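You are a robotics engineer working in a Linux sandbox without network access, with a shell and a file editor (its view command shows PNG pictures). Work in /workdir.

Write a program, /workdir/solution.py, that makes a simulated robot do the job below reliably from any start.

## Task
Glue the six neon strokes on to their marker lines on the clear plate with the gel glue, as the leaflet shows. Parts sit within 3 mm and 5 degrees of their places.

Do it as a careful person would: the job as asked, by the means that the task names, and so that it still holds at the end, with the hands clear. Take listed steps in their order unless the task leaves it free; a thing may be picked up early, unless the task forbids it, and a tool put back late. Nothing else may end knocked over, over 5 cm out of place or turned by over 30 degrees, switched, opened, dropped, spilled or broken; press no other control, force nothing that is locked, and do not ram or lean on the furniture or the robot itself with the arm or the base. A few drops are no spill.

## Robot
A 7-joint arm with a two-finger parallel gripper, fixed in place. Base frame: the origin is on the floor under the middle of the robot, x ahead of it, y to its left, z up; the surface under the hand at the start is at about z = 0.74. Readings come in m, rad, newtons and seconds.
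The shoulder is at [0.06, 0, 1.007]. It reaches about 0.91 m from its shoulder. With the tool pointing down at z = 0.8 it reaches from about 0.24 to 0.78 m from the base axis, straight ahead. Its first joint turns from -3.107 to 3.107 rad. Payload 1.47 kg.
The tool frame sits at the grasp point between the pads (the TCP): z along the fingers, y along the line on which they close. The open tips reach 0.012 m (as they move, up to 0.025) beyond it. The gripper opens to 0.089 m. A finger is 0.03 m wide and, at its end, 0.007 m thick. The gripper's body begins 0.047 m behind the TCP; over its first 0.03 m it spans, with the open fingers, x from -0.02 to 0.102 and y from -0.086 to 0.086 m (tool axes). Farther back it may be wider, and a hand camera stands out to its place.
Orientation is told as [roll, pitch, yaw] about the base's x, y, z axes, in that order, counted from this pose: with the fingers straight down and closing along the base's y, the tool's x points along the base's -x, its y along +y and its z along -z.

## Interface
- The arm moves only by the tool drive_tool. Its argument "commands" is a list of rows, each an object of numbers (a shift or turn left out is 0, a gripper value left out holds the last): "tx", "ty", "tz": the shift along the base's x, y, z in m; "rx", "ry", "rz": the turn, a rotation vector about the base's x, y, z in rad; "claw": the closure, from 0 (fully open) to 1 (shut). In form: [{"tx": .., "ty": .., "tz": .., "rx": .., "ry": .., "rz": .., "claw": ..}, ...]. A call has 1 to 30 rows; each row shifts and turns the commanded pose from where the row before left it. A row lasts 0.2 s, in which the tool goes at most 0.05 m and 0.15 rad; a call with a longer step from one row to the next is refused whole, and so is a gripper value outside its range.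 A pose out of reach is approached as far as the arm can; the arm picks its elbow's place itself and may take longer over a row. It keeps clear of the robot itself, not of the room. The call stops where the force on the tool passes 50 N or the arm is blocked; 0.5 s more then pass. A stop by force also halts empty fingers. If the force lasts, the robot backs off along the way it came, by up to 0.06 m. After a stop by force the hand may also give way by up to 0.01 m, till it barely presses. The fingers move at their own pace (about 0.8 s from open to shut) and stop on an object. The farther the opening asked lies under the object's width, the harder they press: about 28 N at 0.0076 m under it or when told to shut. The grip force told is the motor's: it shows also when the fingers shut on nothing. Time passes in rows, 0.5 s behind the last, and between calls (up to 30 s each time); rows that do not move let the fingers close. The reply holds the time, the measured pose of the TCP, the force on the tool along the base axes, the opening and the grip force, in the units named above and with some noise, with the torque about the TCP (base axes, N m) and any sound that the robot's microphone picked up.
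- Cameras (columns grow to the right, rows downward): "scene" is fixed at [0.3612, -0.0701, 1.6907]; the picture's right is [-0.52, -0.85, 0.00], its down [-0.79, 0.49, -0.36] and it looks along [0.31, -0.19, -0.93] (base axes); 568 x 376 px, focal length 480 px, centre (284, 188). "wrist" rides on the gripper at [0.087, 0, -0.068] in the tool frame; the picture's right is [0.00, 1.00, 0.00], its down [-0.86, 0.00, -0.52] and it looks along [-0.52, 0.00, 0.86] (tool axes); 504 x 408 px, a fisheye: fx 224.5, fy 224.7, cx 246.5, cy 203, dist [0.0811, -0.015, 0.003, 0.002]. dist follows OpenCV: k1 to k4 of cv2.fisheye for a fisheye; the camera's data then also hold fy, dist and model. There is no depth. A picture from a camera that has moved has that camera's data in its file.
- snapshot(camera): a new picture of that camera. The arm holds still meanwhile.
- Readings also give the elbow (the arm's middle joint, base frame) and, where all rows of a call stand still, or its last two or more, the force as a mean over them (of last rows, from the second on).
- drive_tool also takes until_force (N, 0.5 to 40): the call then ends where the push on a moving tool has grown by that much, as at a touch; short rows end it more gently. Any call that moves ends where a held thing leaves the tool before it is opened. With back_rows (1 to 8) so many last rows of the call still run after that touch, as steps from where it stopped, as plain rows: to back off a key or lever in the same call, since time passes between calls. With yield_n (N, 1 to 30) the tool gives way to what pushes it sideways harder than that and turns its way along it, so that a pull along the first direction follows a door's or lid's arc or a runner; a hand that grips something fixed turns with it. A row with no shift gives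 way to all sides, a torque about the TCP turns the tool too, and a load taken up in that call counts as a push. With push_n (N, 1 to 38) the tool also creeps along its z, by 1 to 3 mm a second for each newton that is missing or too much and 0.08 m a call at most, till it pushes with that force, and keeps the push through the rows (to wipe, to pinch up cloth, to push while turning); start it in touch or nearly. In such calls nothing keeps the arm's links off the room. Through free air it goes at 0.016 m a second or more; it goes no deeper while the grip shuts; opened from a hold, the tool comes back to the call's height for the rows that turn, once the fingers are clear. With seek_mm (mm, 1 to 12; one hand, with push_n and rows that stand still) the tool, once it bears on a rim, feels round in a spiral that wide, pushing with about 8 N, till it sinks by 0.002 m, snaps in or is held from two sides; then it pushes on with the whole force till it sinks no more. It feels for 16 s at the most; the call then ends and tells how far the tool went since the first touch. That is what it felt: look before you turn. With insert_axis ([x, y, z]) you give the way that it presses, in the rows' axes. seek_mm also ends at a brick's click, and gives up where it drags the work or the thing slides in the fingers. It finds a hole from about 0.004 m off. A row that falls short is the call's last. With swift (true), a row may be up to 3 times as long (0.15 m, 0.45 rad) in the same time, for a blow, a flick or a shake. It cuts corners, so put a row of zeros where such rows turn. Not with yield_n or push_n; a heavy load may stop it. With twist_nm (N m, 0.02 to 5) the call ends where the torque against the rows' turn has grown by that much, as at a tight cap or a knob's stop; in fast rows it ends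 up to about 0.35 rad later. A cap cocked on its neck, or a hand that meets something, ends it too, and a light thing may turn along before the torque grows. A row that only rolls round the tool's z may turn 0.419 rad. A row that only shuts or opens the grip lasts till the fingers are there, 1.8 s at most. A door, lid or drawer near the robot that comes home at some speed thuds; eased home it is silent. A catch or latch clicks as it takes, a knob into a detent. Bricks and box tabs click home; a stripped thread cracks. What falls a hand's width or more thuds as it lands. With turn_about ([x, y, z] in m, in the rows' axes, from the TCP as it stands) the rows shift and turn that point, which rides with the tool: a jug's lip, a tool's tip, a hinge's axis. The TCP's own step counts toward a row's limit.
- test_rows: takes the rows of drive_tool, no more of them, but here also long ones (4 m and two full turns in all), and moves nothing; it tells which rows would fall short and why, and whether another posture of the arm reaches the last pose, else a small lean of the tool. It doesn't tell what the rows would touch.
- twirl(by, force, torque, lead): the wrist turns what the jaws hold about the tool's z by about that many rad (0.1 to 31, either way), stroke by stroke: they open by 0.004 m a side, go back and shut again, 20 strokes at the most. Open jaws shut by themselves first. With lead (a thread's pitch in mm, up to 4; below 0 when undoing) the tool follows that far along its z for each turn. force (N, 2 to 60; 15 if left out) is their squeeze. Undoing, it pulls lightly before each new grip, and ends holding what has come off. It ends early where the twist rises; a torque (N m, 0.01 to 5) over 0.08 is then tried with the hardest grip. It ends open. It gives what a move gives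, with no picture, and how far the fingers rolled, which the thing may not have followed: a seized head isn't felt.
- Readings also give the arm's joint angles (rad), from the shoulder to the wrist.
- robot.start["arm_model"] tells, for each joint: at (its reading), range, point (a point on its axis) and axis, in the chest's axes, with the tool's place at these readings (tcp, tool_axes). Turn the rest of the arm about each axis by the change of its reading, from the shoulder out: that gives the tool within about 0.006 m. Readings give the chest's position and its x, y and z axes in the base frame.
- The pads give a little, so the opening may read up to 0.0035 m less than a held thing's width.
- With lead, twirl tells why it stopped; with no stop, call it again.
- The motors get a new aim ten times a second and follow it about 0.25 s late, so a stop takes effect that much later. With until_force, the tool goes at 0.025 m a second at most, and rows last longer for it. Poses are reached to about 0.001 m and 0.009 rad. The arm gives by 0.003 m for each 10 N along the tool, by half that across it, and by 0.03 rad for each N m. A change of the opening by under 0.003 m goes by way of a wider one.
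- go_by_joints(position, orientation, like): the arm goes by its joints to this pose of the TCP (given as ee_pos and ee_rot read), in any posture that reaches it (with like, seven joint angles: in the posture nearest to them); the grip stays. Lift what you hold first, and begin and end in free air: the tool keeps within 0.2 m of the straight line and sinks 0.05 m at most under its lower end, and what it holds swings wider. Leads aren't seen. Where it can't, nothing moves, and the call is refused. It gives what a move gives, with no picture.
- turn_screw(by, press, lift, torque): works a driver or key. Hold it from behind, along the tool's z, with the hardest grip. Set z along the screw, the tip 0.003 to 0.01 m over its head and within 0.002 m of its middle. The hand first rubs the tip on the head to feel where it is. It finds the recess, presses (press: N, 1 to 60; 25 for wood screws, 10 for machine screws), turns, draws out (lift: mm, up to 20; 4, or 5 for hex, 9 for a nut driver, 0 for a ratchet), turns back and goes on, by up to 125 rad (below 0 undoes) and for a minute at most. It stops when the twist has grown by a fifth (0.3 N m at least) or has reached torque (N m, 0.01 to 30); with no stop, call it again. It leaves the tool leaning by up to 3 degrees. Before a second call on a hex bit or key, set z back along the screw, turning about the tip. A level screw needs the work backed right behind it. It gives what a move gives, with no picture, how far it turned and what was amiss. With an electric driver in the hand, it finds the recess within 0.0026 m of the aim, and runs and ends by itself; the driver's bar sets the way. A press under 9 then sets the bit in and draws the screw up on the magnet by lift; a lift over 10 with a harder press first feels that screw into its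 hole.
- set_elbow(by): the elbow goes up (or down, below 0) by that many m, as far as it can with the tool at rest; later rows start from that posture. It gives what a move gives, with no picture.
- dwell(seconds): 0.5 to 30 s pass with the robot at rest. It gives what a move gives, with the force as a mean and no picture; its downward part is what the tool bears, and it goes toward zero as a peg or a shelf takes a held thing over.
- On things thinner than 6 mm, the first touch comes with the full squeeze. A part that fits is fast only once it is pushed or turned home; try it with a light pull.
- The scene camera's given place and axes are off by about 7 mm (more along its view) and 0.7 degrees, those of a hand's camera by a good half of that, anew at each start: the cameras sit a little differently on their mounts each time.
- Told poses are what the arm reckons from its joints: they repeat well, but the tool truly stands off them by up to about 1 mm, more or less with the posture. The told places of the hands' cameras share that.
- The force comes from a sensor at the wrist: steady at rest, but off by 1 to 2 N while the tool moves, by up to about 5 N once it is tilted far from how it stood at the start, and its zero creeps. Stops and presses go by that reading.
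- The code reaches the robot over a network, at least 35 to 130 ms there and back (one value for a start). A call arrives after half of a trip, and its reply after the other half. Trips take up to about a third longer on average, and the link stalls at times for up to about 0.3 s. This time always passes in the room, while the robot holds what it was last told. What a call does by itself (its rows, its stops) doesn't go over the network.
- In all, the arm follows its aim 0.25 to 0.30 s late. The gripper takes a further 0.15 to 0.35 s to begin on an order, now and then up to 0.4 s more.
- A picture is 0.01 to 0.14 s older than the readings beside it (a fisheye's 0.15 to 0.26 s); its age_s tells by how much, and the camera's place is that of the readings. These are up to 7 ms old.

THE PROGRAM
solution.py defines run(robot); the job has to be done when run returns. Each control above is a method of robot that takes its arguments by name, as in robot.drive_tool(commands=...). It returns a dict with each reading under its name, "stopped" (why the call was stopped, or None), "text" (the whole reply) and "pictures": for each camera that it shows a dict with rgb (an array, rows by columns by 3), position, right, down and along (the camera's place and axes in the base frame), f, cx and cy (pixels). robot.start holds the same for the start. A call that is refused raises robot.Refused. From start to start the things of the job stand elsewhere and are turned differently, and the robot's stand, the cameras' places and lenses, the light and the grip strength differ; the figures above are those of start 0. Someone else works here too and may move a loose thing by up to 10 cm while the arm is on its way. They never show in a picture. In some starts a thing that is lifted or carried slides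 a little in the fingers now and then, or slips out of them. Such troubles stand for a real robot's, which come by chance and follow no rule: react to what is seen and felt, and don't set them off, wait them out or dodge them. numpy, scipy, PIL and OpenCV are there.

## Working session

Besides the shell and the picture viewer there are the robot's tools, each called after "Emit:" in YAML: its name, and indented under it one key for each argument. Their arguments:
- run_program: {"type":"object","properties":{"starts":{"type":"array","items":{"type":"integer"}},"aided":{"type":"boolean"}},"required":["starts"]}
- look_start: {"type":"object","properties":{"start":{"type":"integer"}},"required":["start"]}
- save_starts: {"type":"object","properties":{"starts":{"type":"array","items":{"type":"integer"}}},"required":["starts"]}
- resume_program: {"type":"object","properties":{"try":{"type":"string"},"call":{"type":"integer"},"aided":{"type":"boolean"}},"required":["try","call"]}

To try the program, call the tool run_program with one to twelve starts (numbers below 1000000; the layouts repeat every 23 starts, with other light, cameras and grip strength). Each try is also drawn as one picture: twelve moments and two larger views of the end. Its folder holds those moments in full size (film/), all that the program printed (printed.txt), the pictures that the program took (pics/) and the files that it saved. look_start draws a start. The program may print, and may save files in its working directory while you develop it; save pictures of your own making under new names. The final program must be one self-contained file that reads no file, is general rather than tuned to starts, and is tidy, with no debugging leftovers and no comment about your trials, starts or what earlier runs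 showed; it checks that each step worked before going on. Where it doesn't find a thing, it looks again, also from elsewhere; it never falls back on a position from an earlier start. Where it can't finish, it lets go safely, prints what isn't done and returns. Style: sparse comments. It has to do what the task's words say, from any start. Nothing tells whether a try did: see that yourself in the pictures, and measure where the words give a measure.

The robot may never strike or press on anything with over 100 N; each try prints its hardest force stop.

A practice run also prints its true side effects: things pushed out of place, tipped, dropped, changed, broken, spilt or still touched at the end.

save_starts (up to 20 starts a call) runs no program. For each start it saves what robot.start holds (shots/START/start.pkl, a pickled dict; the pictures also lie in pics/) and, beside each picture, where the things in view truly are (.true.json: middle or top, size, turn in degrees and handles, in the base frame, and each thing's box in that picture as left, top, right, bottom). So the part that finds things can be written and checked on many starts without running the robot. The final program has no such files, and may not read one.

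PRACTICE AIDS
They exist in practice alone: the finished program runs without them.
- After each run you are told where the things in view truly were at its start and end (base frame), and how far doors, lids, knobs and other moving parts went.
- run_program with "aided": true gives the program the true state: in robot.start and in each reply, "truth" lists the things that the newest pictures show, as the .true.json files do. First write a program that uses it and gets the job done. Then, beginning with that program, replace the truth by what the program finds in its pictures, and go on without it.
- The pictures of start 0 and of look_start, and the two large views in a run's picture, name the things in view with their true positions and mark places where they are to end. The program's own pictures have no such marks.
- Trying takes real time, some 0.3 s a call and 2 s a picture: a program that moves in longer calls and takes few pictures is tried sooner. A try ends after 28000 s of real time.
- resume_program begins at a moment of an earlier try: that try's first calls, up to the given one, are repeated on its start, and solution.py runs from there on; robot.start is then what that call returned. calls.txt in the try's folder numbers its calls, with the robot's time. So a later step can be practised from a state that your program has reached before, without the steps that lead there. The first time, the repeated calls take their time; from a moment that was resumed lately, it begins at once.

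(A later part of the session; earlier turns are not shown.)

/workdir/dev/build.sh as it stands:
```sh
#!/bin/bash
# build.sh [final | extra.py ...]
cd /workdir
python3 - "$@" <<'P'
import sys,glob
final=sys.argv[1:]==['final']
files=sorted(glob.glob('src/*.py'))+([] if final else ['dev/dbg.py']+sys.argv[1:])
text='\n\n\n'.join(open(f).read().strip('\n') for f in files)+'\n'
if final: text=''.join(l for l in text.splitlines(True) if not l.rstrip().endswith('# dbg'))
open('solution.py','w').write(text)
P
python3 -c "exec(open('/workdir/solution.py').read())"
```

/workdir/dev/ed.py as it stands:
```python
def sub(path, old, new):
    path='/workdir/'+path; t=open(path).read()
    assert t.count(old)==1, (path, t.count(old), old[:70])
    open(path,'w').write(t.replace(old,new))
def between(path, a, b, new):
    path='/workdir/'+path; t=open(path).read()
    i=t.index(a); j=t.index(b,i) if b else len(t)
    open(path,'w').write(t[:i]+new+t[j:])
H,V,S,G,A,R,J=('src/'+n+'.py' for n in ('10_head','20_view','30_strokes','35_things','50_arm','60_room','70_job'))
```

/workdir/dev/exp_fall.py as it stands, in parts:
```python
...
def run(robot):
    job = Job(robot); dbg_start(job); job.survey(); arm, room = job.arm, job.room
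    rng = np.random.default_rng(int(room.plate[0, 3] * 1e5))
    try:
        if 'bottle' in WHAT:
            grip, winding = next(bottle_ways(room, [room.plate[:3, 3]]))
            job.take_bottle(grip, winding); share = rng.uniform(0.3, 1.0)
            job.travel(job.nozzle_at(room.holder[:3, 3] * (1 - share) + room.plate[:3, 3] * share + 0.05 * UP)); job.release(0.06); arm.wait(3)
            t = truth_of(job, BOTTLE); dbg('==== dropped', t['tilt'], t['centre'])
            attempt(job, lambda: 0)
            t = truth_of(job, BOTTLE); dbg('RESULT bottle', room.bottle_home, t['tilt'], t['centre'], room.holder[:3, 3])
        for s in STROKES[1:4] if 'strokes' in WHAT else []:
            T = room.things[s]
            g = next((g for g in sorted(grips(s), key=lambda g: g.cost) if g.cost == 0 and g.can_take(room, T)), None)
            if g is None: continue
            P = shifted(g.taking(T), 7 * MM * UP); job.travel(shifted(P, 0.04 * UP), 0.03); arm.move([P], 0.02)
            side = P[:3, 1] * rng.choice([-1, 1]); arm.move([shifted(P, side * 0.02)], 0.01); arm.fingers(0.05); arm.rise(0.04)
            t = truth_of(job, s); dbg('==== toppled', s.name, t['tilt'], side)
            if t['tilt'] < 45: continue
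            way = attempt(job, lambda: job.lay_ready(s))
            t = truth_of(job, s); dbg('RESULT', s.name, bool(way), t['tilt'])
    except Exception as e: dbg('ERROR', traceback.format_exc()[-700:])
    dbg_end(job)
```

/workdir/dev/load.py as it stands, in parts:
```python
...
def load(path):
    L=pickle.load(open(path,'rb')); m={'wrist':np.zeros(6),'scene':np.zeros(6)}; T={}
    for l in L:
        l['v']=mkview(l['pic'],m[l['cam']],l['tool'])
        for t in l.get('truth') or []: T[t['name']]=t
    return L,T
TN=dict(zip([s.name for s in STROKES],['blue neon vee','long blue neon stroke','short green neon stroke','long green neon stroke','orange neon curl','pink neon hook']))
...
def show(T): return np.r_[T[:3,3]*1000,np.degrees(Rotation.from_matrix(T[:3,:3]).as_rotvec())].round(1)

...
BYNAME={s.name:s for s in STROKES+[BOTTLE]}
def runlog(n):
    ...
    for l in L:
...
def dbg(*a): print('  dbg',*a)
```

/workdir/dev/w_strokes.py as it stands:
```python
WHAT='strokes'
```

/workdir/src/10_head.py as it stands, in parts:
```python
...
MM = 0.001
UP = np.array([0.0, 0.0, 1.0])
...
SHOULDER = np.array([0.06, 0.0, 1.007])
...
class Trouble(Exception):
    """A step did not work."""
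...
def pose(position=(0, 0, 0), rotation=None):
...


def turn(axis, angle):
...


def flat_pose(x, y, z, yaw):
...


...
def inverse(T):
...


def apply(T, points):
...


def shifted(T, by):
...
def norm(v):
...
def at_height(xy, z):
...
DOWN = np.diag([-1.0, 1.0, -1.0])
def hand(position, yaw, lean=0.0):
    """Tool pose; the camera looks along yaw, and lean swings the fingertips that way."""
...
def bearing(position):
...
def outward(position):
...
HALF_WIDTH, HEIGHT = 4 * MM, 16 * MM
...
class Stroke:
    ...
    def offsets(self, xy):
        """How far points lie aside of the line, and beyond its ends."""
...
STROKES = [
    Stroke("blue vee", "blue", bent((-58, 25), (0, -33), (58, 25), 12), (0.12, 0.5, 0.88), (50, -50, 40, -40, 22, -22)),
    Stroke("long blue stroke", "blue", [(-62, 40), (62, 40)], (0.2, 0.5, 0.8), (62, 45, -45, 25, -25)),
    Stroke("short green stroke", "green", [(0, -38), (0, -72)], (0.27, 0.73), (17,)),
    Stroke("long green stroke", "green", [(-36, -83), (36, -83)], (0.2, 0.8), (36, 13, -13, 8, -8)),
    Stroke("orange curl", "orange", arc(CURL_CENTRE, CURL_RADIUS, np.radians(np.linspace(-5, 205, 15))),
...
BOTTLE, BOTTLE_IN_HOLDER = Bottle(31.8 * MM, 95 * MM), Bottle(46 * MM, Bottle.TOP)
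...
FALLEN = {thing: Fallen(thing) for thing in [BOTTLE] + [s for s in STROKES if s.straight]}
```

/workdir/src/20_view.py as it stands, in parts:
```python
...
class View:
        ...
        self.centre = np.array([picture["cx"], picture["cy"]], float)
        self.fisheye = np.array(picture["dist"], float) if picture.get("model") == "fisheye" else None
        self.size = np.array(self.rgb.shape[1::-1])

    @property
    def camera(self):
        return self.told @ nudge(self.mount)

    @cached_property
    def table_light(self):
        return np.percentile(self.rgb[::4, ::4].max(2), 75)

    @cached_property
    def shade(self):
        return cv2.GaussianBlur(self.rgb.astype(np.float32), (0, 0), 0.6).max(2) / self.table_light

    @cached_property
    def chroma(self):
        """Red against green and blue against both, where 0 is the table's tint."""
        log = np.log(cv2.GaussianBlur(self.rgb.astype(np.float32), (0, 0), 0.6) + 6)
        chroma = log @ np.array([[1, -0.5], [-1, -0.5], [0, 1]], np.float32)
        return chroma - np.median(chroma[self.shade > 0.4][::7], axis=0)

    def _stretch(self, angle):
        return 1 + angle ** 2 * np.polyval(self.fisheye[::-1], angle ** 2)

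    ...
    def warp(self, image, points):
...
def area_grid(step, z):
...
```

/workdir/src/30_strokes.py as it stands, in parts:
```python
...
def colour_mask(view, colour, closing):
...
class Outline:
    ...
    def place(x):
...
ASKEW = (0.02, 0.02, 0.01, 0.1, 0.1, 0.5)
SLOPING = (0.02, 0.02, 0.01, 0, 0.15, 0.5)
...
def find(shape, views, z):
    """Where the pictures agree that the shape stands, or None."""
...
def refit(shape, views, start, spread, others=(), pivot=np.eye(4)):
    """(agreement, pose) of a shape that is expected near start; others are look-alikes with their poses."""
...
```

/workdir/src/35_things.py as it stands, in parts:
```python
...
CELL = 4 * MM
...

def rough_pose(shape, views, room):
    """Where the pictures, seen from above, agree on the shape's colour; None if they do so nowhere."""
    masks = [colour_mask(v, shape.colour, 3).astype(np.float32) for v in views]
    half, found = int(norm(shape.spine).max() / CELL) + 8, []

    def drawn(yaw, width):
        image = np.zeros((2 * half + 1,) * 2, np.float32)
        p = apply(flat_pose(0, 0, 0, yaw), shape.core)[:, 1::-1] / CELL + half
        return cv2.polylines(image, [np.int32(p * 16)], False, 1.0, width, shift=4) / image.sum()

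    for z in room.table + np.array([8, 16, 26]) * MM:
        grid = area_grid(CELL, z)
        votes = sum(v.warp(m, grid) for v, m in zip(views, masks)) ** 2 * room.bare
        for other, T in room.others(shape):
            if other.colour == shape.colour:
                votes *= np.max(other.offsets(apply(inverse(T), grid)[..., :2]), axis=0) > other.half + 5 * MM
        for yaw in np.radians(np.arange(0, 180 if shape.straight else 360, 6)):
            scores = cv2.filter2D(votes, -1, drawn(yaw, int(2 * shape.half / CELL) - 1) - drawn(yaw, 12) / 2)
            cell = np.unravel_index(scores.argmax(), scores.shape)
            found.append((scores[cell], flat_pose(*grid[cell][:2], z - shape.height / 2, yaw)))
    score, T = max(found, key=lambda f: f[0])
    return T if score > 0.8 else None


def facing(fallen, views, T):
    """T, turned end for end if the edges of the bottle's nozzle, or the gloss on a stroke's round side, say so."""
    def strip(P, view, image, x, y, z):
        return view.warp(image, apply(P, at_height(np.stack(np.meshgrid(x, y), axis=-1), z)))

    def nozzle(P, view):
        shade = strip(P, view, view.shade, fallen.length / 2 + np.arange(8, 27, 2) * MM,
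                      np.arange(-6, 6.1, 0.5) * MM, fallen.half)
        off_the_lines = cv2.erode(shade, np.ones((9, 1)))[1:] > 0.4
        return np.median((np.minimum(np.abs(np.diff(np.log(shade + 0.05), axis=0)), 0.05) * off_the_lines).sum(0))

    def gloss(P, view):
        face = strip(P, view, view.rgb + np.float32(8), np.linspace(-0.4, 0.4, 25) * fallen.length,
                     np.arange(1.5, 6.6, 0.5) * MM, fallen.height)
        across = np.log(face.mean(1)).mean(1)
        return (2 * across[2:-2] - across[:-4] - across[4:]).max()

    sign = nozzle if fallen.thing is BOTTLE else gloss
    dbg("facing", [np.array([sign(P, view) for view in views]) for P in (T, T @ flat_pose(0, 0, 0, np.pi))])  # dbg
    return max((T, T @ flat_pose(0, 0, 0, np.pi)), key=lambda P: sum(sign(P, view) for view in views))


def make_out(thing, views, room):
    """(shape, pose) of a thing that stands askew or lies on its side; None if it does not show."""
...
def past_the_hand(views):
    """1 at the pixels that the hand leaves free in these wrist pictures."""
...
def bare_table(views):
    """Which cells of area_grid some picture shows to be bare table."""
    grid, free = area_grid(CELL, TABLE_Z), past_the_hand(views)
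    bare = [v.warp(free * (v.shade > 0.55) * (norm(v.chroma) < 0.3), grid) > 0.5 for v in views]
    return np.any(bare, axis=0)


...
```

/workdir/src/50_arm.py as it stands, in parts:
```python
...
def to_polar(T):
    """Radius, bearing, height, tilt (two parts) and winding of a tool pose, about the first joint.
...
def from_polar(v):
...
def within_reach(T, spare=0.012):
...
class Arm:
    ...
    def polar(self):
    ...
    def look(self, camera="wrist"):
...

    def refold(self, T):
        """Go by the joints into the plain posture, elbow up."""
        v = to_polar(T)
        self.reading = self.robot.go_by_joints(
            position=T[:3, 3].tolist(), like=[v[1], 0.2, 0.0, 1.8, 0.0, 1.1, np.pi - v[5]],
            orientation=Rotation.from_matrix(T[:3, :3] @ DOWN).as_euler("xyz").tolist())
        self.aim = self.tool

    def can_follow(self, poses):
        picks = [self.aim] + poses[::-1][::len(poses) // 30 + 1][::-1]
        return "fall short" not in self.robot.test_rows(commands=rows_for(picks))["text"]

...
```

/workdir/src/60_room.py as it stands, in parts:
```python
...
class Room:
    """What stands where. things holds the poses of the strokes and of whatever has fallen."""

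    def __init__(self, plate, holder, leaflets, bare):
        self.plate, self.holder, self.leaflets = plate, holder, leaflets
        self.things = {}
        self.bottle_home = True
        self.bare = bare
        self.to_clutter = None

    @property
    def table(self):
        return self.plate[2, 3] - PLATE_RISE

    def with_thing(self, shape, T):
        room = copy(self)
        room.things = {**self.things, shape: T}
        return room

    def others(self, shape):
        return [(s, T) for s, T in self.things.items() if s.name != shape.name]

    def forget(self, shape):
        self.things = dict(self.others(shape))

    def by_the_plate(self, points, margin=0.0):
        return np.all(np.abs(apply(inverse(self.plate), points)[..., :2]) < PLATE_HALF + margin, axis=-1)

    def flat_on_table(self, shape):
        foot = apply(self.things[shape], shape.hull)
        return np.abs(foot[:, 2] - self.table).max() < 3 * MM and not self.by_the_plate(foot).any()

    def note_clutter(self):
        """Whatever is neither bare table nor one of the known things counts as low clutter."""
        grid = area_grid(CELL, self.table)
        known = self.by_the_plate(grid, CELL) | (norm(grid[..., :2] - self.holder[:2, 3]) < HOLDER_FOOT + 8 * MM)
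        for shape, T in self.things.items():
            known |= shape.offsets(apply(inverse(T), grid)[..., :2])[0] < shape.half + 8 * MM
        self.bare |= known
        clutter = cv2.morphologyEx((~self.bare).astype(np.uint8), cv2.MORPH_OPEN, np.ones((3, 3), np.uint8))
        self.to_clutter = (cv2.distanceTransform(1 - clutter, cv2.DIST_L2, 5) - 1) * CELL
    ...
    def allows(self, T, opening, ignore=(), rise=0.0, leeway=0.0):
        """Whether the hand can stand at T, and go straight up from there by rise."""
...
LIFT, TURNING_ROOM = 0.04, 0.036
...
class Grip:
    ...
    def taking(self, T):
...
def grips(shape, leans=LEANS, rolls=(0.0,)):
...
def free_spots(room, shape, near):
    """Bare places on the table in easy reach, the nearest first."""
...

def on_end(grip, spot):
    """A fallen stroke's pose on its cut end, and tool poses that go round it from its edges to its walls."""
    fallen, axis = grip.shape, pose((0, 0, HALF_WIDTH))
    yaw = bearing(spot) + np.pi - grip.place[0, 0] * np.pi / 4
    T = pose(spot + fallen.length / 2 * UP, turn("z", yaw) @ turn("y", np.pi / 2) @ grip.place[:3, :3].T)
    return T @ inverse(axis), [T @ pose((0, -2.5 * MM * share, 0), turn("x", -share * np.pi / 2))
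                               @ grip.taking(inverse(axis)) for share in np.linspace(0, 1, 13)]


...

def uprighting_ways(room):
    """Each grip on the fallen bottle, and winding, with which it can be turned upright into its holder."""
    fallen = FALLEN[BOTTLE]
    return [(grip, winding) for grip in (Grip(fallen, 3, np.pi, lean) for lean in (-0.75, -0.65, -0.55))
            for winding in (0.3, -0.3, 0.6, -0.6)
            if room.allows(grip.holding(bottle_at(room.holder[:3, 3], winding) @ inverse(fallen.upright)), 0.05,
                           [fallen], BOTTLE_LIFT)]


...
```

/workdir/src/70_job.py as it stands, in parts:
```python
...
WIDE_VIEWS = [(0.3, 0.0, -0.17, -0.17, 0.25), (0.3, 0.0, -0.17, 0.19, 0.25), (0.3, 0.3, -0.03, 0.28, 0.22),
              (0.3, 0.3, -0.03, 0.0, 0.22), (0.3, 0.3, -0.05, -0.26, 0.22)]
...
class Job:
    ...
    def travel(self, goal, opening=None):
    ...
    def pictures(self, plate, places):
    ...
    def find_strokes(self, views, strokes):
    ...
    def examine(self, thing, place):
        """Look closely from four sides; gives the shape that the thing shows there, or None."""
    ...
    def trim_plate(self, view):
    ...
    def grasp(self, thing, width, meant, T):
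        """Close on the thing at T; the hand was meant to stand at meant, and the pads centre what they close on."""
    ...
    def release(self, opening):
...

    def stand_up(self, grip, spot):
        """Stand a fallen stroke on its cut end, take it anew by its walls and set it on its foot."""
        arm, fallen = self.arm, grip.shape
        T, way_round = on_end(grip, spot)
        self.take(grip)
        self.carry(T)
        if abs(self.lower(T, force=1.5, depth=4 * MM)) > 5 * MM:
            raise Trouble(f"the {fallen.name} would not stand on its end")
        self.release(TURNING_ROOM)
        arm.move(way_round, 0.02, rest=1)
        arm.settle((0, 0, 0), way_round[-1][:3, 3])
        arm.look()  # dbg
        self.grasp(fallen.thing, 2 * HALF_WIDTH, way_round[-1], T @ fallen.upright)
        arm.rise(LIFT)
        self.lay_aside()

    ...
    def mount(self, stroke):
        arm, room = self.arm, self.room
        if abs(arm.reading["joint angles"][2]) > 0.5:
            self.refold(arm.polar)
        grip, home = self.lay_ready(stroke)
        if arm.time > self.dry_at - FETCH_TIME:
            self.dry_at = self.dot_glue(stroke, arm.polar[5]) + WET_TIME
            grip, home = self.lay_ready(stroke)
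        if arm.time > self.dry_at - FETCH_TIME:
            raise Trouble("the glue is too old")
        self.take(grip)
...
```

```bash
cd /workdir; python3 - <<'E'
exec(open('/workdir/dev/ed.py').read())
sub(V,'''    def _stretch(self, angle):''','''    @cached_property
    def plain(self):
        """1 where the picture is as bright and colourless as the table."""
        return ((self.shade > 0.55) & (norm(self.chroma) < 0.3)).astype(np.float32)

    def _stretch(self, angle):''')
sub(G,'''v.warp(free * (v.shade > 0.55) * (norm(v.chroma) < 0.3), grid) > 0.5''','''v.warp(free * v.plain, grid) > 0.5''')
between(G,'def rough_pose(','def facing(','''def rough_pose(shape, views, room):
    """Where the pictures show the shape's colour and none of them sees through; None if that is nowhere."""
    masks = [colour_mask(v, shape.colour, 3).astype(np.float32) for v in views]
    signs = [mask - v.plain * (1 - cv2.dilate(mask, np.ones((5, 5)))) * past_the_hand([v]) for v, mask in zip(views, masks)]
    half, found = int(norm(shape.spine).max() / CELL) + 8, []

    def drawn(yaw, width):
        image = np.zeros((2 * half + 1,) * 2, np.float32)
        p = apply(flat_pose(0, 0, 0, yaw), shape.core)[:, 1::-1] / CELL + half
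        return cv2.polylines(image, [np.int32(p * 16)], False, 1.0, width, shift=4) / image.sum()

    for z in room.table + np.array([5, 12, 19, 26]) * MM:
        grid = area_grid(CELL, z)
        votes = np.clip(sum(v.warp(sign, grid) for v, sign in zip(views, signs)), 0, None) * room.bare
        for other, T in room.others(shape):
            if other.colour == shape.colour:
                votes *= np.max(other.offsets(apply(inverse(T), grid)[..., :2]), axis=0) > other.half + 5 * MM
        for yaw in np.radians(np.arange(0, 180 if shape.straight else 360, 6)):
            scores = cv2.filter2D(votes, -1, drawn(yaw, int(2 * shape.half / CELL) - 1) - drawn(yaw, 12) / 2)
            cell = np.unravel_index(scores.argmax(), scores.shape)
            found.append((scores[cell], flat_pose(*grid[cell][:2], z - shape.height / 2, yaw)))
    score, T = max(found, key=lambda f: f[0])
    dbg("rough", shape.name, round(score, 2), show(T)[[0, 1, 2, 5]])  # dbg
    return T if score > 0.4 else None


''')
E
cat > dev/t47.py <<'E'
exec(open('/workdir/dev/load.py').read())
import os
def roomof(L,k):
    W=[l['v'] for l in L[:10]]
    for v in W: v.mount=L[10]['mount']
    r=Room(L[k]['plate'],None,[],bare_table(W)); r.holder=pose(r.plate[:3,3]+(.115,-.195,.005))
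    r.things={BYNAME[n]:T for n,T in L[10]['strokes'].items()}
    r.note_clutter(); r.things={BYNAME[n]:T for n,T in L[k]['strokes'].items() if n in BYNAME}; return r
def go(L,k,s,tag):
    r=roomof(L,k); V=[l['v'] for l in L[k:k+5]]; t=[l['T'][TN[s.name]] for l in L[k:] if TN[s.name] in l['T']][0]
    print(tag,t['centre'],end=' '); return r,V,t
TN['glue bottle']='gel glue bottle'
for d,k,s in [('027_start10',26,STROKES[2]),('027_start5',11,STROKES[1]),('027_start5',20,STROKES[1]),('027_start5',29,STROKES[1]),('027_start10',11,STROKES[1])]:
    L=runlog(d); r,V,t=go(L,k,s,d); rough_pose(FALLEN[s],V,r)
    r.bare&=norm(area_grid(CELL,0)[...,:2]-t['centre'][:2])>.09; print('     without:',end=''); rough_pose(FALLEN[s],V,r)
for d in sorted(glob.glob('runs/026_*')):
    L=runlog(os.path.basename(d)); notes,table=pickle.load(open(d+'/notes.pkl','rb'))
    for name,k,side,t in notes:
        if t['tilt']>45 and len(L)-k>=9:
            s=BYNAME[name]; r=roomof(L,len(L)-5); V=[l['v'] for l in L[-5:]]; print(d[-7:],t['centre'],end=' ')
            for n2,_,_,t2 in notes:
                if n2!=name and n2!=BOTTLE.name: r.bare&=norm(area_grid(CELL,0)[...,:2]-t2['centre'][:2])>.04
            rough_pose(FALLEN[s],V,r)
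            r.bare&=norm(area_grid(CELL,0)[...,:2]-t['centre'][:2])>.09; print('     without:',end=''); rough_pose(FALLEN[s],V,r)
E
python3 dev/t47.py 2>&1 | paste - - | sed 's/  */ /g; s/dbg rough//g'
```

```text
027_start10 [0.399, -0.34, 0.744]  short green stroke 1.99 [ 834. -572. 740.8 162. ]	 without:  short green stroke 1.99 [ 834. -572. 740.8 162. ]
027_start5 [0.37, -0.072, 0.744]  long blue stroke 1.2 [370. -72. 741.1 0. ]	 without:  long blue stroke 0.68 [614. 40. 762.1 120. ]
027_start5 [0.37, -0.072, 0.744]  long blue stroke 1.31 [370. -72. 741.1 0. ]	 without:  long blue stroke 0.97 [606. 48. 762.1 126. ]
027_start5 [0.37, -0.072, 0.744]  long blue stroke 0.66 [370. -72. 741.1 0. ]	 without:  long blue stroke 0.53 [550. 252. 762.1 6. ]
027_start10 [0.383, -0.094, 0.744]  long blue stroke 1.3 [382. -92. 740.8 120. ]	 without:  long blue stroke 0.5 [498. 252. 761.8 6. ]
start10 [0.401, -0.083, 0.744]  long blue stroke 1.28 [402. -84. 740.8 126. ]	 without:  long blue stroke 0.49 [498. 252. 761.8 6. ]
start10 [0.383, -0.327, 0.744]  short green stroke 2.07 [ 846. -572. 740.8 168. ]	 without:  short green stroke 2.07 [ 846. -572. 740.8 168. ]
start10 [0.531, -0.524, 0.744]  long green stroke 2.08 [ 530. -524. 740.8 168. ]	 without:  long green stroke 1.92 [ 858. -576. 740.8 168. ]
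start10 [0.658, -0.343, 0.753]  glue bottle 2.45 [ 642. -356. 746.1 36. ]	 without:  glue bottle 1.27 [778. 692. 746.1 126. ]
start12 [0.47, -0.119, 0.744]  long blue stroke 1.23 [ 470. -116. 741.2 126. ]	 without:  long blue stroke 0.74 [690. 132. 762.2 120. ]
start12 [0.463, -0.188, 0.744]  short green stroke 2.17 [ 866. -552. 755.2 72. ]	 without:  short green stroke 2.17 [ 866. -552. 755.2 72. ]
start12 [0.686, -0.147, 0.76]  glue bottle 2.81 [ 690. -128. 746.5 78. ]	 without:  glue bottle 1.79 [898. 732. 753.5 54. ]
_start2 [0.453, 0.024, 0.744]  long blue stroke 2.15 [454. 20. 740.2 102. ]	 without:  long blue stroke 1.09 [690. 64. 761.2 108. ]
_start2 [0.473, -0.408, 0.744]  short green stroke 2.45 [ 474. -404. 740.2 60. ]	 without:  short green stroke 2.33 [ 862. -572. 740.2 108. ]
_start2 [0.723, -0.226, 0.744]  long green stroke 3.2 [ 714. -224. 747.2 78. ]	 without:  long green stroke 1.89 [ 866. -588. 740.2 102. ]
_start2 [0.627, -0.318, 0.753]  glue bottle 2.43 [ 630. -336. 738.5 102. ]	 without:  glue bottle 1.31 [778. 700. 745.5 126. ]
_start5 [0.369, -0.093, 0.744]  long blue stroke 1.2 [370. -92. 741.1 0. ]	 without:  long blue stroke 0.65 [614. 40. 762.1 120. ]
_start5 [0.421, -0.188, 0.744]  short green stroke 1.41 [ 810. -600. 762.1 84. ]	 without:  short green stroke 1.41 [ 810. -600. 762.1 84. ]
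_start5 [0.645, -0.307, 0.753]  glue bottle 2.66 [ 634. -316. 739.4 36. ]	 without:  glue bottle 1.3 [830. 696. 746.4 126. ]
_start6 [0.346, 0.064, 0.744]  long blue stroke 1.38 [346. 64. 741.3 150. ]	 without:  long blue stroke 1.04 [622. 84. 762.3 120. ]
_start6 [0.399, -0.165, 0.744]  short green stroke 2.14 [ 762. -512. 762.3 84. ]	 without:  short green stroke 2.14 [ 762. -512. 762.3 84. ]
_start6 [0.587, -0.099, 0.76]  glue bottle 2.66 [582. -80. 746.6 108. ]	 without:  glue bottle 1.19 [770. 784. 753.6 108. ]
_start7 [0.583, -0.081, 0.744]  short green stroke 2.41 [586. -80. 740.8 30. ]	 without:  short green stroke 1.97 [ 810. -596. 761.8 18. ]
_start7 [0.523, -0.515, 0.744]  long green stroke 2.74 [ 522. -516. 740.8 78. ]	 without:  long green stroke 1.66 [ 798. -596. 761.8 6. ]
_start7 [0.627, -0.359, 0.753]  glue bottle 2.62 [ 618. -372. 739.1 54. ]	 without:  glue bottle 1.3 [782. 648. 746.1 126. ]
```

```bash
cd /workdir; python3 - <<'E'
exec(open('/workdir/dev/ed.py').read())
between(G,'def rough_pose(','def facing(','''def rough_poses(shape, views, room):
    """The likeliest places where the pictures show the shape's colour and none of them sees through."""
    masks = [colour_mask(v, shape.colour, 3).astype(np.float32) for v in views]
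    signs = [mask - v.plain * (1 - cv2.dilate(mask, np.ones((5, 5)))) * past_the_hand([v])
             for v, mask in zip(views, masks)]
    half, cells = int(norm(shape.spine).max() / CELL) + 8, area_grid(CELL, 0)[..., :2]
    searched = room.bare & (norm(cells - SHOULDER[:2]) < 0.87)
    for other, T in room.others(shape):
        if other.colour == shape.colour:
            searched &= np.max(other.offsets((cells - T[:2, 3]) @ T[:2, :2]), axis=0) > other.half + 5 * MM

    def drawn(yaw, width):
        image = np.zeros((2 * half + 1,) * 2, np.float32)
        p = apply(flat_pose(0, 0, 0, yaw), shape.core)[:, 1::-1] / CELL + half
        return cv2.polylines(image, [np.int32(p * 16)], False, 1.0, width, shift=4) / image.sum()

    best = np.zeros((3, *searched.shape))
    for z in room.table + np.array([5, 12, 19, 26]) * MM:
        votes = sum(v.warp(sign, at_height(cells, z)) for v, sign in zip(views, signs)).clip(0) * searched
        for yaw in np.radians(np.arange(0, 180 if shape.straight else 360, 6)):
            scores = cv2.filter2D(votes, -1, drawn(yaw, int(2 * shape.half / CELL) - 1) - drawn(yaw, 12) / 2)
            best = np.where(scores > best[0], np.broadcast_arrays(scores, z - shape.height / 2, yaw), best)
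    for _ in range(4):
        cell = np.unravel_index(best[0].argmax(), searched.shape)
        score, z, yaw = best[:, cell[0], cell[1]]
        if score > 0.4:
            yield flat_pose(*cells[cell], z, yaw)
        best[0] *= norm(cells - cells[cell]) > 0.06


''')
between(G,'def make_out(','def past_the_hand(','''def make_out(thing, views, room):
    """(agreement, shape, pose) of a thing that may stand askew or lie on its side."""
    fallen, others, fits = FALLEN.get(thing), room.others(thing), [(0.0, None, None)]
    for T in rough_poses(fallen or thing, views, room):
        if fallen:
            fits.append((*refit(fallen, views, T, SLOPING, others), fallen))
            T = T @ pose((0, 0, -HALF_WIDTH)) @ inverse(thing.holds[0][0]) if thing in STROKES else None
        if T is not None:
            fits.append((*refit(thing, views, T, ASKEW, others), thing))
    score, T, shape = max(fits, key=lambda f: f[0])
    dbg("made out", thing.name, np.array([f[0] for f in fits[1:]]), shape and show(T))  # dbg
    return score, shape, T


''')
between(J,'    def examine(','    def trim_plate(','''    def examine(self, thing, place):
        """Look closely from four sides; gives the shape that the thing shows there, or None."""
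        room, views = self.room, []
        for winding in (0.5, 2.0, 4.3, 5.8)[::1 if self.arm.polar[5] < np.pi else -1]:
            goal = hand(at_height(place[:2], room.table + 0.085), bearing(place) + winding) @ pose((-0.015, 0, 0))
            for _ in range(25):
                if not room.allows(goal, 0.08):
                    goal = within_reach(shifted(goal, 0.01 * (UP / 3 - outward(place))))
            self.travel(goal, 0.08)
            views.append(self.arm.look())
        room.forget(thing)
        score, shape, T = make_out(thing, views, room)
        if score < 0.55:
            return None
        room.things[shape] = T if shape is thing else facing(shape, views, T)
        return shape

    def locate(self, thing):
        """The shape that the thing shows now; the table is looked over if its place is not known."""
        room = self.room
        shape = next((s for s in room.things if s.name == thing.name), None)
        for turn_by, aside in ((0, 0), (0.5, 0.07), (-0.6, -0.07)):
            if shape:
                break
            views = self.pictures(room.plate, [(w + turn_by, lean, x, y + aside, z) for w, lean, x, y, z in WIDE_VIEWS])
            self.find_strokes(views, [s for s in self.loose if s is not thing and FALLEN.get(s) not in room.things])
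            if thing is BOTTLE and find(BOTTLE_IN_HOLDER, views, room.holder[2, 3]) is not None:
                return BOTTLE_IN_HOLDER
            score, _, T = make_out(thing, views, room)
            shape = score > 0.2 and self.examine(thing, T[:3, 3])
        if not shape:
            raise Trouble(f"the {thing.name} is not to be seen")
        return shape

''')
E
sed -i 's/rough_pose(FALLEN\[s\],V,r)/make_out(s,V,r)/g' dev/t47.py; time python3 dev/t47.py 2>&1 | paste - - | sed 's/  */ /g; s/dbg made out//g'
```

```text
027_start10 [0.399, -0.34, 0.744]  short green stroke [0.98 0.83 0. 0. 0.04 0.1 ] [ 398.8 -339.8 738. -2.2 4.3 50.1]	 without:  short green stroke [0. 0. 0.04 0.1 ] [ 735.7 -194.1 758.8 -3.9 11.2 119.1]
027_start5 [0.37, -0.072, 0.744]  long blue stroke [0.97 0.11 0.57 0.05 0. 0. 0.56 0.03] [370.6 -71.3 740.3 -0. -0.5 -2.9]	 without:  long blue stroke [0. 0. 0. 0. 0. 0. 0.27 0.01] [610.1 273.9 742.7 0.1 -1. 5.1]
027_start5 [0.37, -0.072, 0.744]  long blue stroke [0.94 0.18 0. 0. 0. 0. 0.36 0.09] [370.3 -70.4 739.1 -0. -0.4 -3.3]	 without:  long blue stroke [0. 0. 0. 0. 0.1 0.24 0. 0.24] [550.5 249.6 760.9 -10.4 -0.6 5.6]
027_start5 [0.37, -0.072, 0.744]  long blue stroke [0. 0. 0. 0.19 0.27 0.27] [609.2 274. 744.3 0.2 -0.1 6.9]	 without:  long blue stroke [0. 0.19 0.27 0.27] [609.2 274. 744.3 0.2 -0.1 6.9]
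027_start10 [0.383, -0.094, 0.744]  long blue stroke [0.99 0.96 0.6 0.61 0.56 0.54 0.01 0. ] [382.4 -94.9 739.8 -0.2 0.1 123.7]	 without:  long blue stroke [0.01 0. 0.28 0.19] [560.5 282.2 733.5 -0. 3. 8.2]
start10 [0.401, -0.083, 0.744]  long blue stroke [0.97 0.9 0.6 0.53 0.58 0.52 0.22 0. ] [400.7 -83. 737.9 -0.1 0. 123.6]	 without:  long blue stroke [0.22 0. 0.27 0.25] [559.5 279.1 737.2 -0.1 4.1 9.7]
start10 [0.383, -0.327, 0.744]  short green stroke [0.98 0.93 0.06 0.16] [ 381.8 -326.9 739.1 -0.1 0.2 51.8]	 without:  short green stroke [0.06 0.16] [ 736.8 -192.5 761.9 -1.1 22. 119. ]
start10 [0.531, -0.524, 0.744]  long green stroke [0.99 0.86 0.29 0.35] [ 530.1 -524. 740.3 -0.2 0. 168.9]	 without:  long green stroke [] None
start10 [0.658, -0.343, 0.753]  glue bottle [0.7 0. ] [ 644.3 -354.8 742.1 -1.1 3.3 43.1]	 without:  glue bottle [] None
start12 [0.47, -0.119, 0.744]  long blue stroke [0.99 0.05 0. 0. 0. 0. 0.26 0.2 ] [ 470.9 -119.7 737.8 -0.1 0.1 124. ]	 without:  long blue stroke [0. 0. 0. 0. 0.26 0.2 0.23 0.22] [659. 316.4 753.6 0.4 -8.7 -0.2]
start12 [0.463, -0.188, 0.744]  short green stroke [0.98 0.28 0. 0. ] [ 463.9 -187.6 738.3 -0. 0.6 -1.2]	 without:  short green stroke [0. 0.] None
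start12 [0.686, -0.147, 0.76]  glue bottle [0.74 0.28 0.08] [ 688.6 -131.2 747.8 -0.4 0.6 85.1]	 without:  glue bottle [] None
_start2 [0.453, 0.024, 0.744]  long blue stroke [0.86 0.68 0.7 0.6 0. 0. 0.6 0.59] [451.9 24. 738.6 0.2 -0.1 99.8]	 without:  long blue stroke [0. 0. 0. 0. 0.23 0.03 0. 0.02] [473.6 250.7 760.4 -0. -1.3 5.8]
_start2 [0.473, -0.408, 0.744]  short green stroke [0.98 0.81] [ 472.5 -407.9 736.4 -1.6 3. 48.1]	 without:  short green stroke [] None
_start2 [0.723, -0.226, 0.744]  long green stroke [0.96 0.97 0.36 0.2 0.41 0.17] [ 726.4 -225.8 734.9 -18.6 -15.5 75.9]	 without:  long green stroke [] None
_start2 [0.627, -0.318, 0.753]  glue bottle [0.47 0.13] [ 624.1 -330. 741.2 8.5 -6.6 97.8]	 without:  glue bottle [] None
_start5 [0.369, -0.093, 0.744]  long blue stroke [0.99 0.08 0.57 0.04 0. 0. 0.6 0.03] [369.7 -92.4 739.8 0. -0.4 -2.8]	 without:  long blue stroke [0. 0. 0.01 0. 0. 0. 0.28 0.26] [610.5 279.6 738. 0.1 1.3 7.7]
_start5 [0.421, -0.188, 0.744]  short green stroke [0.98 0.25 0. 0. 0.07 0.11] [ 420.5 -188.8 739.6 -0.5 0.1 154.2]	 without:  short green stroke [0. 0. 0.07 0.11] [ 813.2 -278.1 753.1 7.6 -14.5 139.7]
_start5 [0.645, -0.307, 0.753]  glue bottle [0.85 0.18 0.29 0.33] [ 631.4 -316.4 740. -0.2 0.6 33.7]	 without:  glue bottle [0.18] [536.3 637.4 724.5 17.6 -24.3 75.3]
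_start6 [0.346, 0.064, 0.744]  long blue stroke [0.98 0.38 0. 0. 0.15 0.21 0.2 0.2 ] [346.6 63.7 736.7 -0.9 0.2 151.4]	 without:  long blue stroke [0. 0. 0.15 0.21 0.2 0.2 0. 0. ] [477. 344.2 754.7 12.7 -8.2 13.5]
_start6 [0.399, -0.165, 0.744]  short green stroke [0. 0. 0.98 0.75 0. 0. 0. 0. ] [ 399.7 -164.7 737.8 0. -0. 32.2]	 without:  short green stroke [0. 0. 0. 0. 0. 0.] None
_start6 [0.587, -0.099, 0.76]  glue bottle [0.76 0.82] [575.4 -80.9 756.7 12.2 -20.1 118.3]	 without:  glue bottle [] None
_start7 [0.583, -0.081, 0.744]  short green stroke [0.94 0.31 0. 0. ] [583. -80.9 739.5 0.2 0. 40.4]	 without:  short green stroke [0. 0.] None
_start7 [0.523, -0.515, 0.744]  long green stroke [0.96 0.83 0.94 0.77 0.38 0.46] [ 520.2 -514.7 741.1 -1. 1.3 77. ]	 without:  long green stroke [] None
_start7 [0.627, -0.359, 0.753]  glue bottle [0.67 0.79] [ 613.3 -372.1 744.9 -2. 8.3 49.5]	 without:  glue bottle [] None
real	0m51.028s
user	0m51.028s
sys	0m0.398s
```

```bash
cd /workdir; python3 - <<'E'
exec(open('/workdir/dev/ed.py').read())
sub(J,'shape = score > 0.2 and','shape = score > 0.33 and')
between(R,'def on_end(','def uprighting_ways(','''def on_end(grip, spot, side):
    """A fallen stroke's pose on its cut end, and tool poses that go round it from its edges to its walls.

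    The hand stays to one side of the arm's plane, where the wrist would flip."""
    fallen, axis = grip.shape, pose((0, 0, HALF_WIDTH))
    yaw = bearing(spot) + np.pi + 1.3 * side - grip.place[0, 0] * np.pi / 4
    T = pose(spot + fallen.length / 2 * UP, turn("z", yaw) @ turn("y", np.pi / 2) @ grip.place[:3, :3].T)
    return T @ inverse(axis), [T @ pose((0, -2.5 * MM * share, 0), turn("x", -share * np.pi / 2))
                               @ grip.taking(inverse(axis)) for share in np.linspace(0, 1, 13)]


def upending_ways(room, fallen):
    """Each grip, spot and side with which a fallen stroke can be stood on end and taken anew."""
    spots = (p for p in free_spots(room, fallen, room.things[fallen][:3, 3]) if norm(p[:2] - SHOULDER[:2]) > 0.45)
    for spot in islice(spots, 16):
        for side in (1, -1):
            ways = [(grip, spot, side) for grip in grips(fallen, [0.6])[:2]
                    if all(room.allows(P, TURNING_ROOM, [fallen], LIFT) for P in on_end(grip, spot, side)[1][::6])]
            if len(ways) == 2:
                return ways
    raise Trouble(f"there is no room to stand the {fallen.name} up")


''')
sub(J,'def stand_up(self, grip, spot):','def stand_up(self, grip, spot, side):')
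sub(J,'on_end(grip, spot)','on_end(grip, spot, side)')
between(A,'    def refold(self, T):','    def can_follow(','''    @property
    def contorted(self):
        joints = self.reading["joint angles"]
        return abs(joints[2]) > 0.5 or joints[5] < 0

    def refold(self, T):
        """Go by the joints into the plain posture, elbow up; by way of a place nearby, if need be."""
        v = to_polar(T)
        for detour in ([], [(0.08, 0, 0.08, 0, 0, np.pi - v[5])], [(-0.05, 0.3, 0.12, 0, 0, 2.0 - v[5])]):
            try:
                for stop in [v + d for d in detour] + [v]:
                    P = from_polar(stop)
                    self.reading = self.robot.go_by_joints(
                        position=P[:3, 3].tolist(), like=[stop[1], 0.2, 0.0, 1.8, 0.0, 1.1, np.pi - stop[5]],
                        orientation=Rotation.from_matrix(P[:3, :3] @ DOWN).as_euler("xyz").tolist())
                    self.aim = self.tool
                return
            except self.robot.Refused:
                dbg("refused", self.reading["joint angles"])  # dbg
                continue
        raise Trouble("the arm found no way into its plain posture")

''')
sub(J,'if abs(arm.reading["joint angles"][2]) > 0.5:','if arm.contorted:')
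sub(J,'''        self.release(TURNING_ROOM)
''','''        self.release(TURNING_ROOM)
        dbg("on end", arm.reading["joint angles"])  # dbg
''')
sub(J,'''        arm.look()  # dbg
        self.grasp(fallen.thing''','''        arm.look()  # dbg
        dbg("round", arm.reading["joint angles"])  # dbg
        self.grasp(fallen.thing''')
sub(G,'across = np.log(face.mean(1)).mean(1)','across = np.log(face.mean(1) + 8).mean(1)')
sub(G,'view.rgb + np.float32(8), np.linspace','view.rgb.astype(np.float32), np.linspace')
E
sed -i 's/shifted(g.taking(T), 7 \* MM \* UP)/shifted(g.taking(T), 9 * MM * UP)/' dev/exp_fall.py
dev/build.sh dev/exp_fall.py dev/w_strokes.py; cat > dev/o.sh <<'E'
#!/bin/bash
# o.sh RUN [grep -v pattern]
for d in /workdir/runs/$(printf %03d $1)_*; do echo "# ${d##*/}"; grep -v "${2:-zzzz}" $d/out.txt | grep -v " level \| survey " | sed 's/np.float64//g; s/, dtype=float32//g; s/array//g; s/  */ /g' | cut -c1-170; done
E
chmod +x dev/o.sh
```

```text
(no output)
```

Emit:
run_program:
  starts: [10,5,2]
  aided: true

```text
start 10: the program ran to its end; ended at 293 s after 221 calls; force stops 0; side effects: none; picture: runs/028_start10/film.png
truly, at the start (base frame, m): blue neon vee middle [0.494, 0.079, 0.748], turned 55.0 degrees; long blue neon stroke middle [0.392, -0.088, 0.748], turned -56.0 degrees; short green neon stroke middle [0.391, -0.333, 0.748], turned -38.0 degrees; long green neon stroke middle [0.533, -0.513, 0.748], turned -11.0 degrees; orange neon curl middle [0.64, 0.051, 0.748], turned -131.0 degrees; pink neon hook middle [0.581, -0.388, 0.748], turned 47.0 degrees; new module middle [0.52, 0.275, 0.749], turned -84.0 degrees; scrap tray middle [0.645, 0.235, 0.752], turned -90.0 degrees
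truly, at the end (base frame, m): blue neon vee middle [0.494, 0.079, 0.748], turned 55.0 degrees; long blue neon stroke middle [0.285, -0.402, 0.748], turned 90.0 degrees; short green neon stroke middle [0.382, -0.326, 0.744], turned 142.0 degrees; long green neon stroke middle [0.458, -0.364, 0.748], turned -90.0 degrees; orange neon curl middle [0.64, 0.051, 0.748], turned -131.0 degrees; pink neon hook middle [0.581, -0.388, 0.748], turned 47.0 degrees; gel glue bottle middle [0.685, -0.375, 0.8], turned -90.0 degrees; marked clear plate middle [0.57, -0.18, 0.745], turned -90.0 degrees; cocktail sign leaflet middle [0.825, -0.191, 0.873], turned -87.0 degrees

start 5: the program ran to its end; ended at 252 s after 187 calls; force stops 0; side effects: none; picture: runs/028_start5/film.png
truly, at the start (base frame, m): blue neon vee middle [0.626, 0.016, 0.748], turned 84.0 degrees; long blue neon stroke middle [0.37, -0.082, 0.748], turned -3.0 degrees; short green neon stroke middle [0.425, -0.178, 0.748], turned -116.0 degrees; long green neon stroke middle [0.708, -0.503, 0.748], turned -8.0 degrees; orange neon curl middle [0.701, 0.046, 0.748], turned -98.0 degrees; pink neon hook middle [0.416, -0.393, 0.748], turned 85.0 degrees; new module middle [0.57, 0.275, 0.749], turned -84.0 degrees; arrow sign board middle [0.62, 0.465, 0.763], turned -90.0 degrees; scrap tray middle [0.695, 0.235, 0.752], turned -90.0 degrees
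truly, at the end (base frame, m): blue neon vee middle [0.626, 0.016, 0.748], turned 84.0 degrees; long blue neon stroke middle [0.517, 0.042, 0.748], turned -90.0 degrees; short green neon stroke middle [0.421, -0.187, 0.744], turned 64.0 degrees; long green neon stroke middle [0.708, -0.503, 0.748], turned -8.0 degrees; orange neon curl middle [0.701, 0.046, 0.748], turned -98.0 degrees; pink neon hook middle [0.416, -0.393, 0.748], turned 85.0 degrees; marked clear plate middle [0.62, -0.18, 0.745], turned -90.0 degrees; gel glue bottle middle [0.735, -0.375, 0.8], turned -90.0 degrees

start 2: the program ran to its end; ended at 369 s after 286 calls; force stops 0; side effects: none; picture: runs/028_start2/film.png
truly, at the start (base frame, m): blue neon vee middle [0.683, 0.091, 0.748], turned 148.0 degrees; long blue neon stroke middle [0.464, 0.025, 0.748], turned -80.0 degrees; short green neon stroke middle [0.465, -0.401, 0.748], turned -41.0 degrees; long green neon stroke middle [0.713, -0.223, 0.748], turned 76.0 degrees; orange neon curl middle [0.705, -0.02, 0.748], turned 92.0 degrees; pink neon hook middle [0.608, -0.427, 0.748], turned 27.0 degrees; marked clear plate middle [0.57, -0.18, 0.745], turned -90.0 degrees; gel glue bottle middle [0.685, -0.375, 0.8], turned -90.0 degrees
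truly, at the end (base frame, m): blue neon vee middle [0.683, 0.091, 0.748], turned 148.0 degrees; long blue neon stroke middle [0.52, 0.03, 0.748], turned 91.0 degrees; short green neon stroke middle [0.457, -0.394, 0.744], turned 139.0 degrees; long green neon stroke middle [0.599, 0.034, 0.748], turned 91.0 degrees; orange neon curl middle [0.705, -0.02, 0.748], turned 92.0 degrees; pink neon hook middle [0.608, -0.427, 0.748], turned 27.0 degrees; scrap tray middle [0.645, 0.235, 0.752], turned -90.0 degrees; marked clear plate middle [0.57, -0.18, 0.745], turned -90.0 degrees; cocktail sign leaflet middle [0.86, -0.204, 0.873], turned -88.0 degrees; gel glue bottle middle [0.685, -0.375, 0.8], turned -90.0 degrees
```

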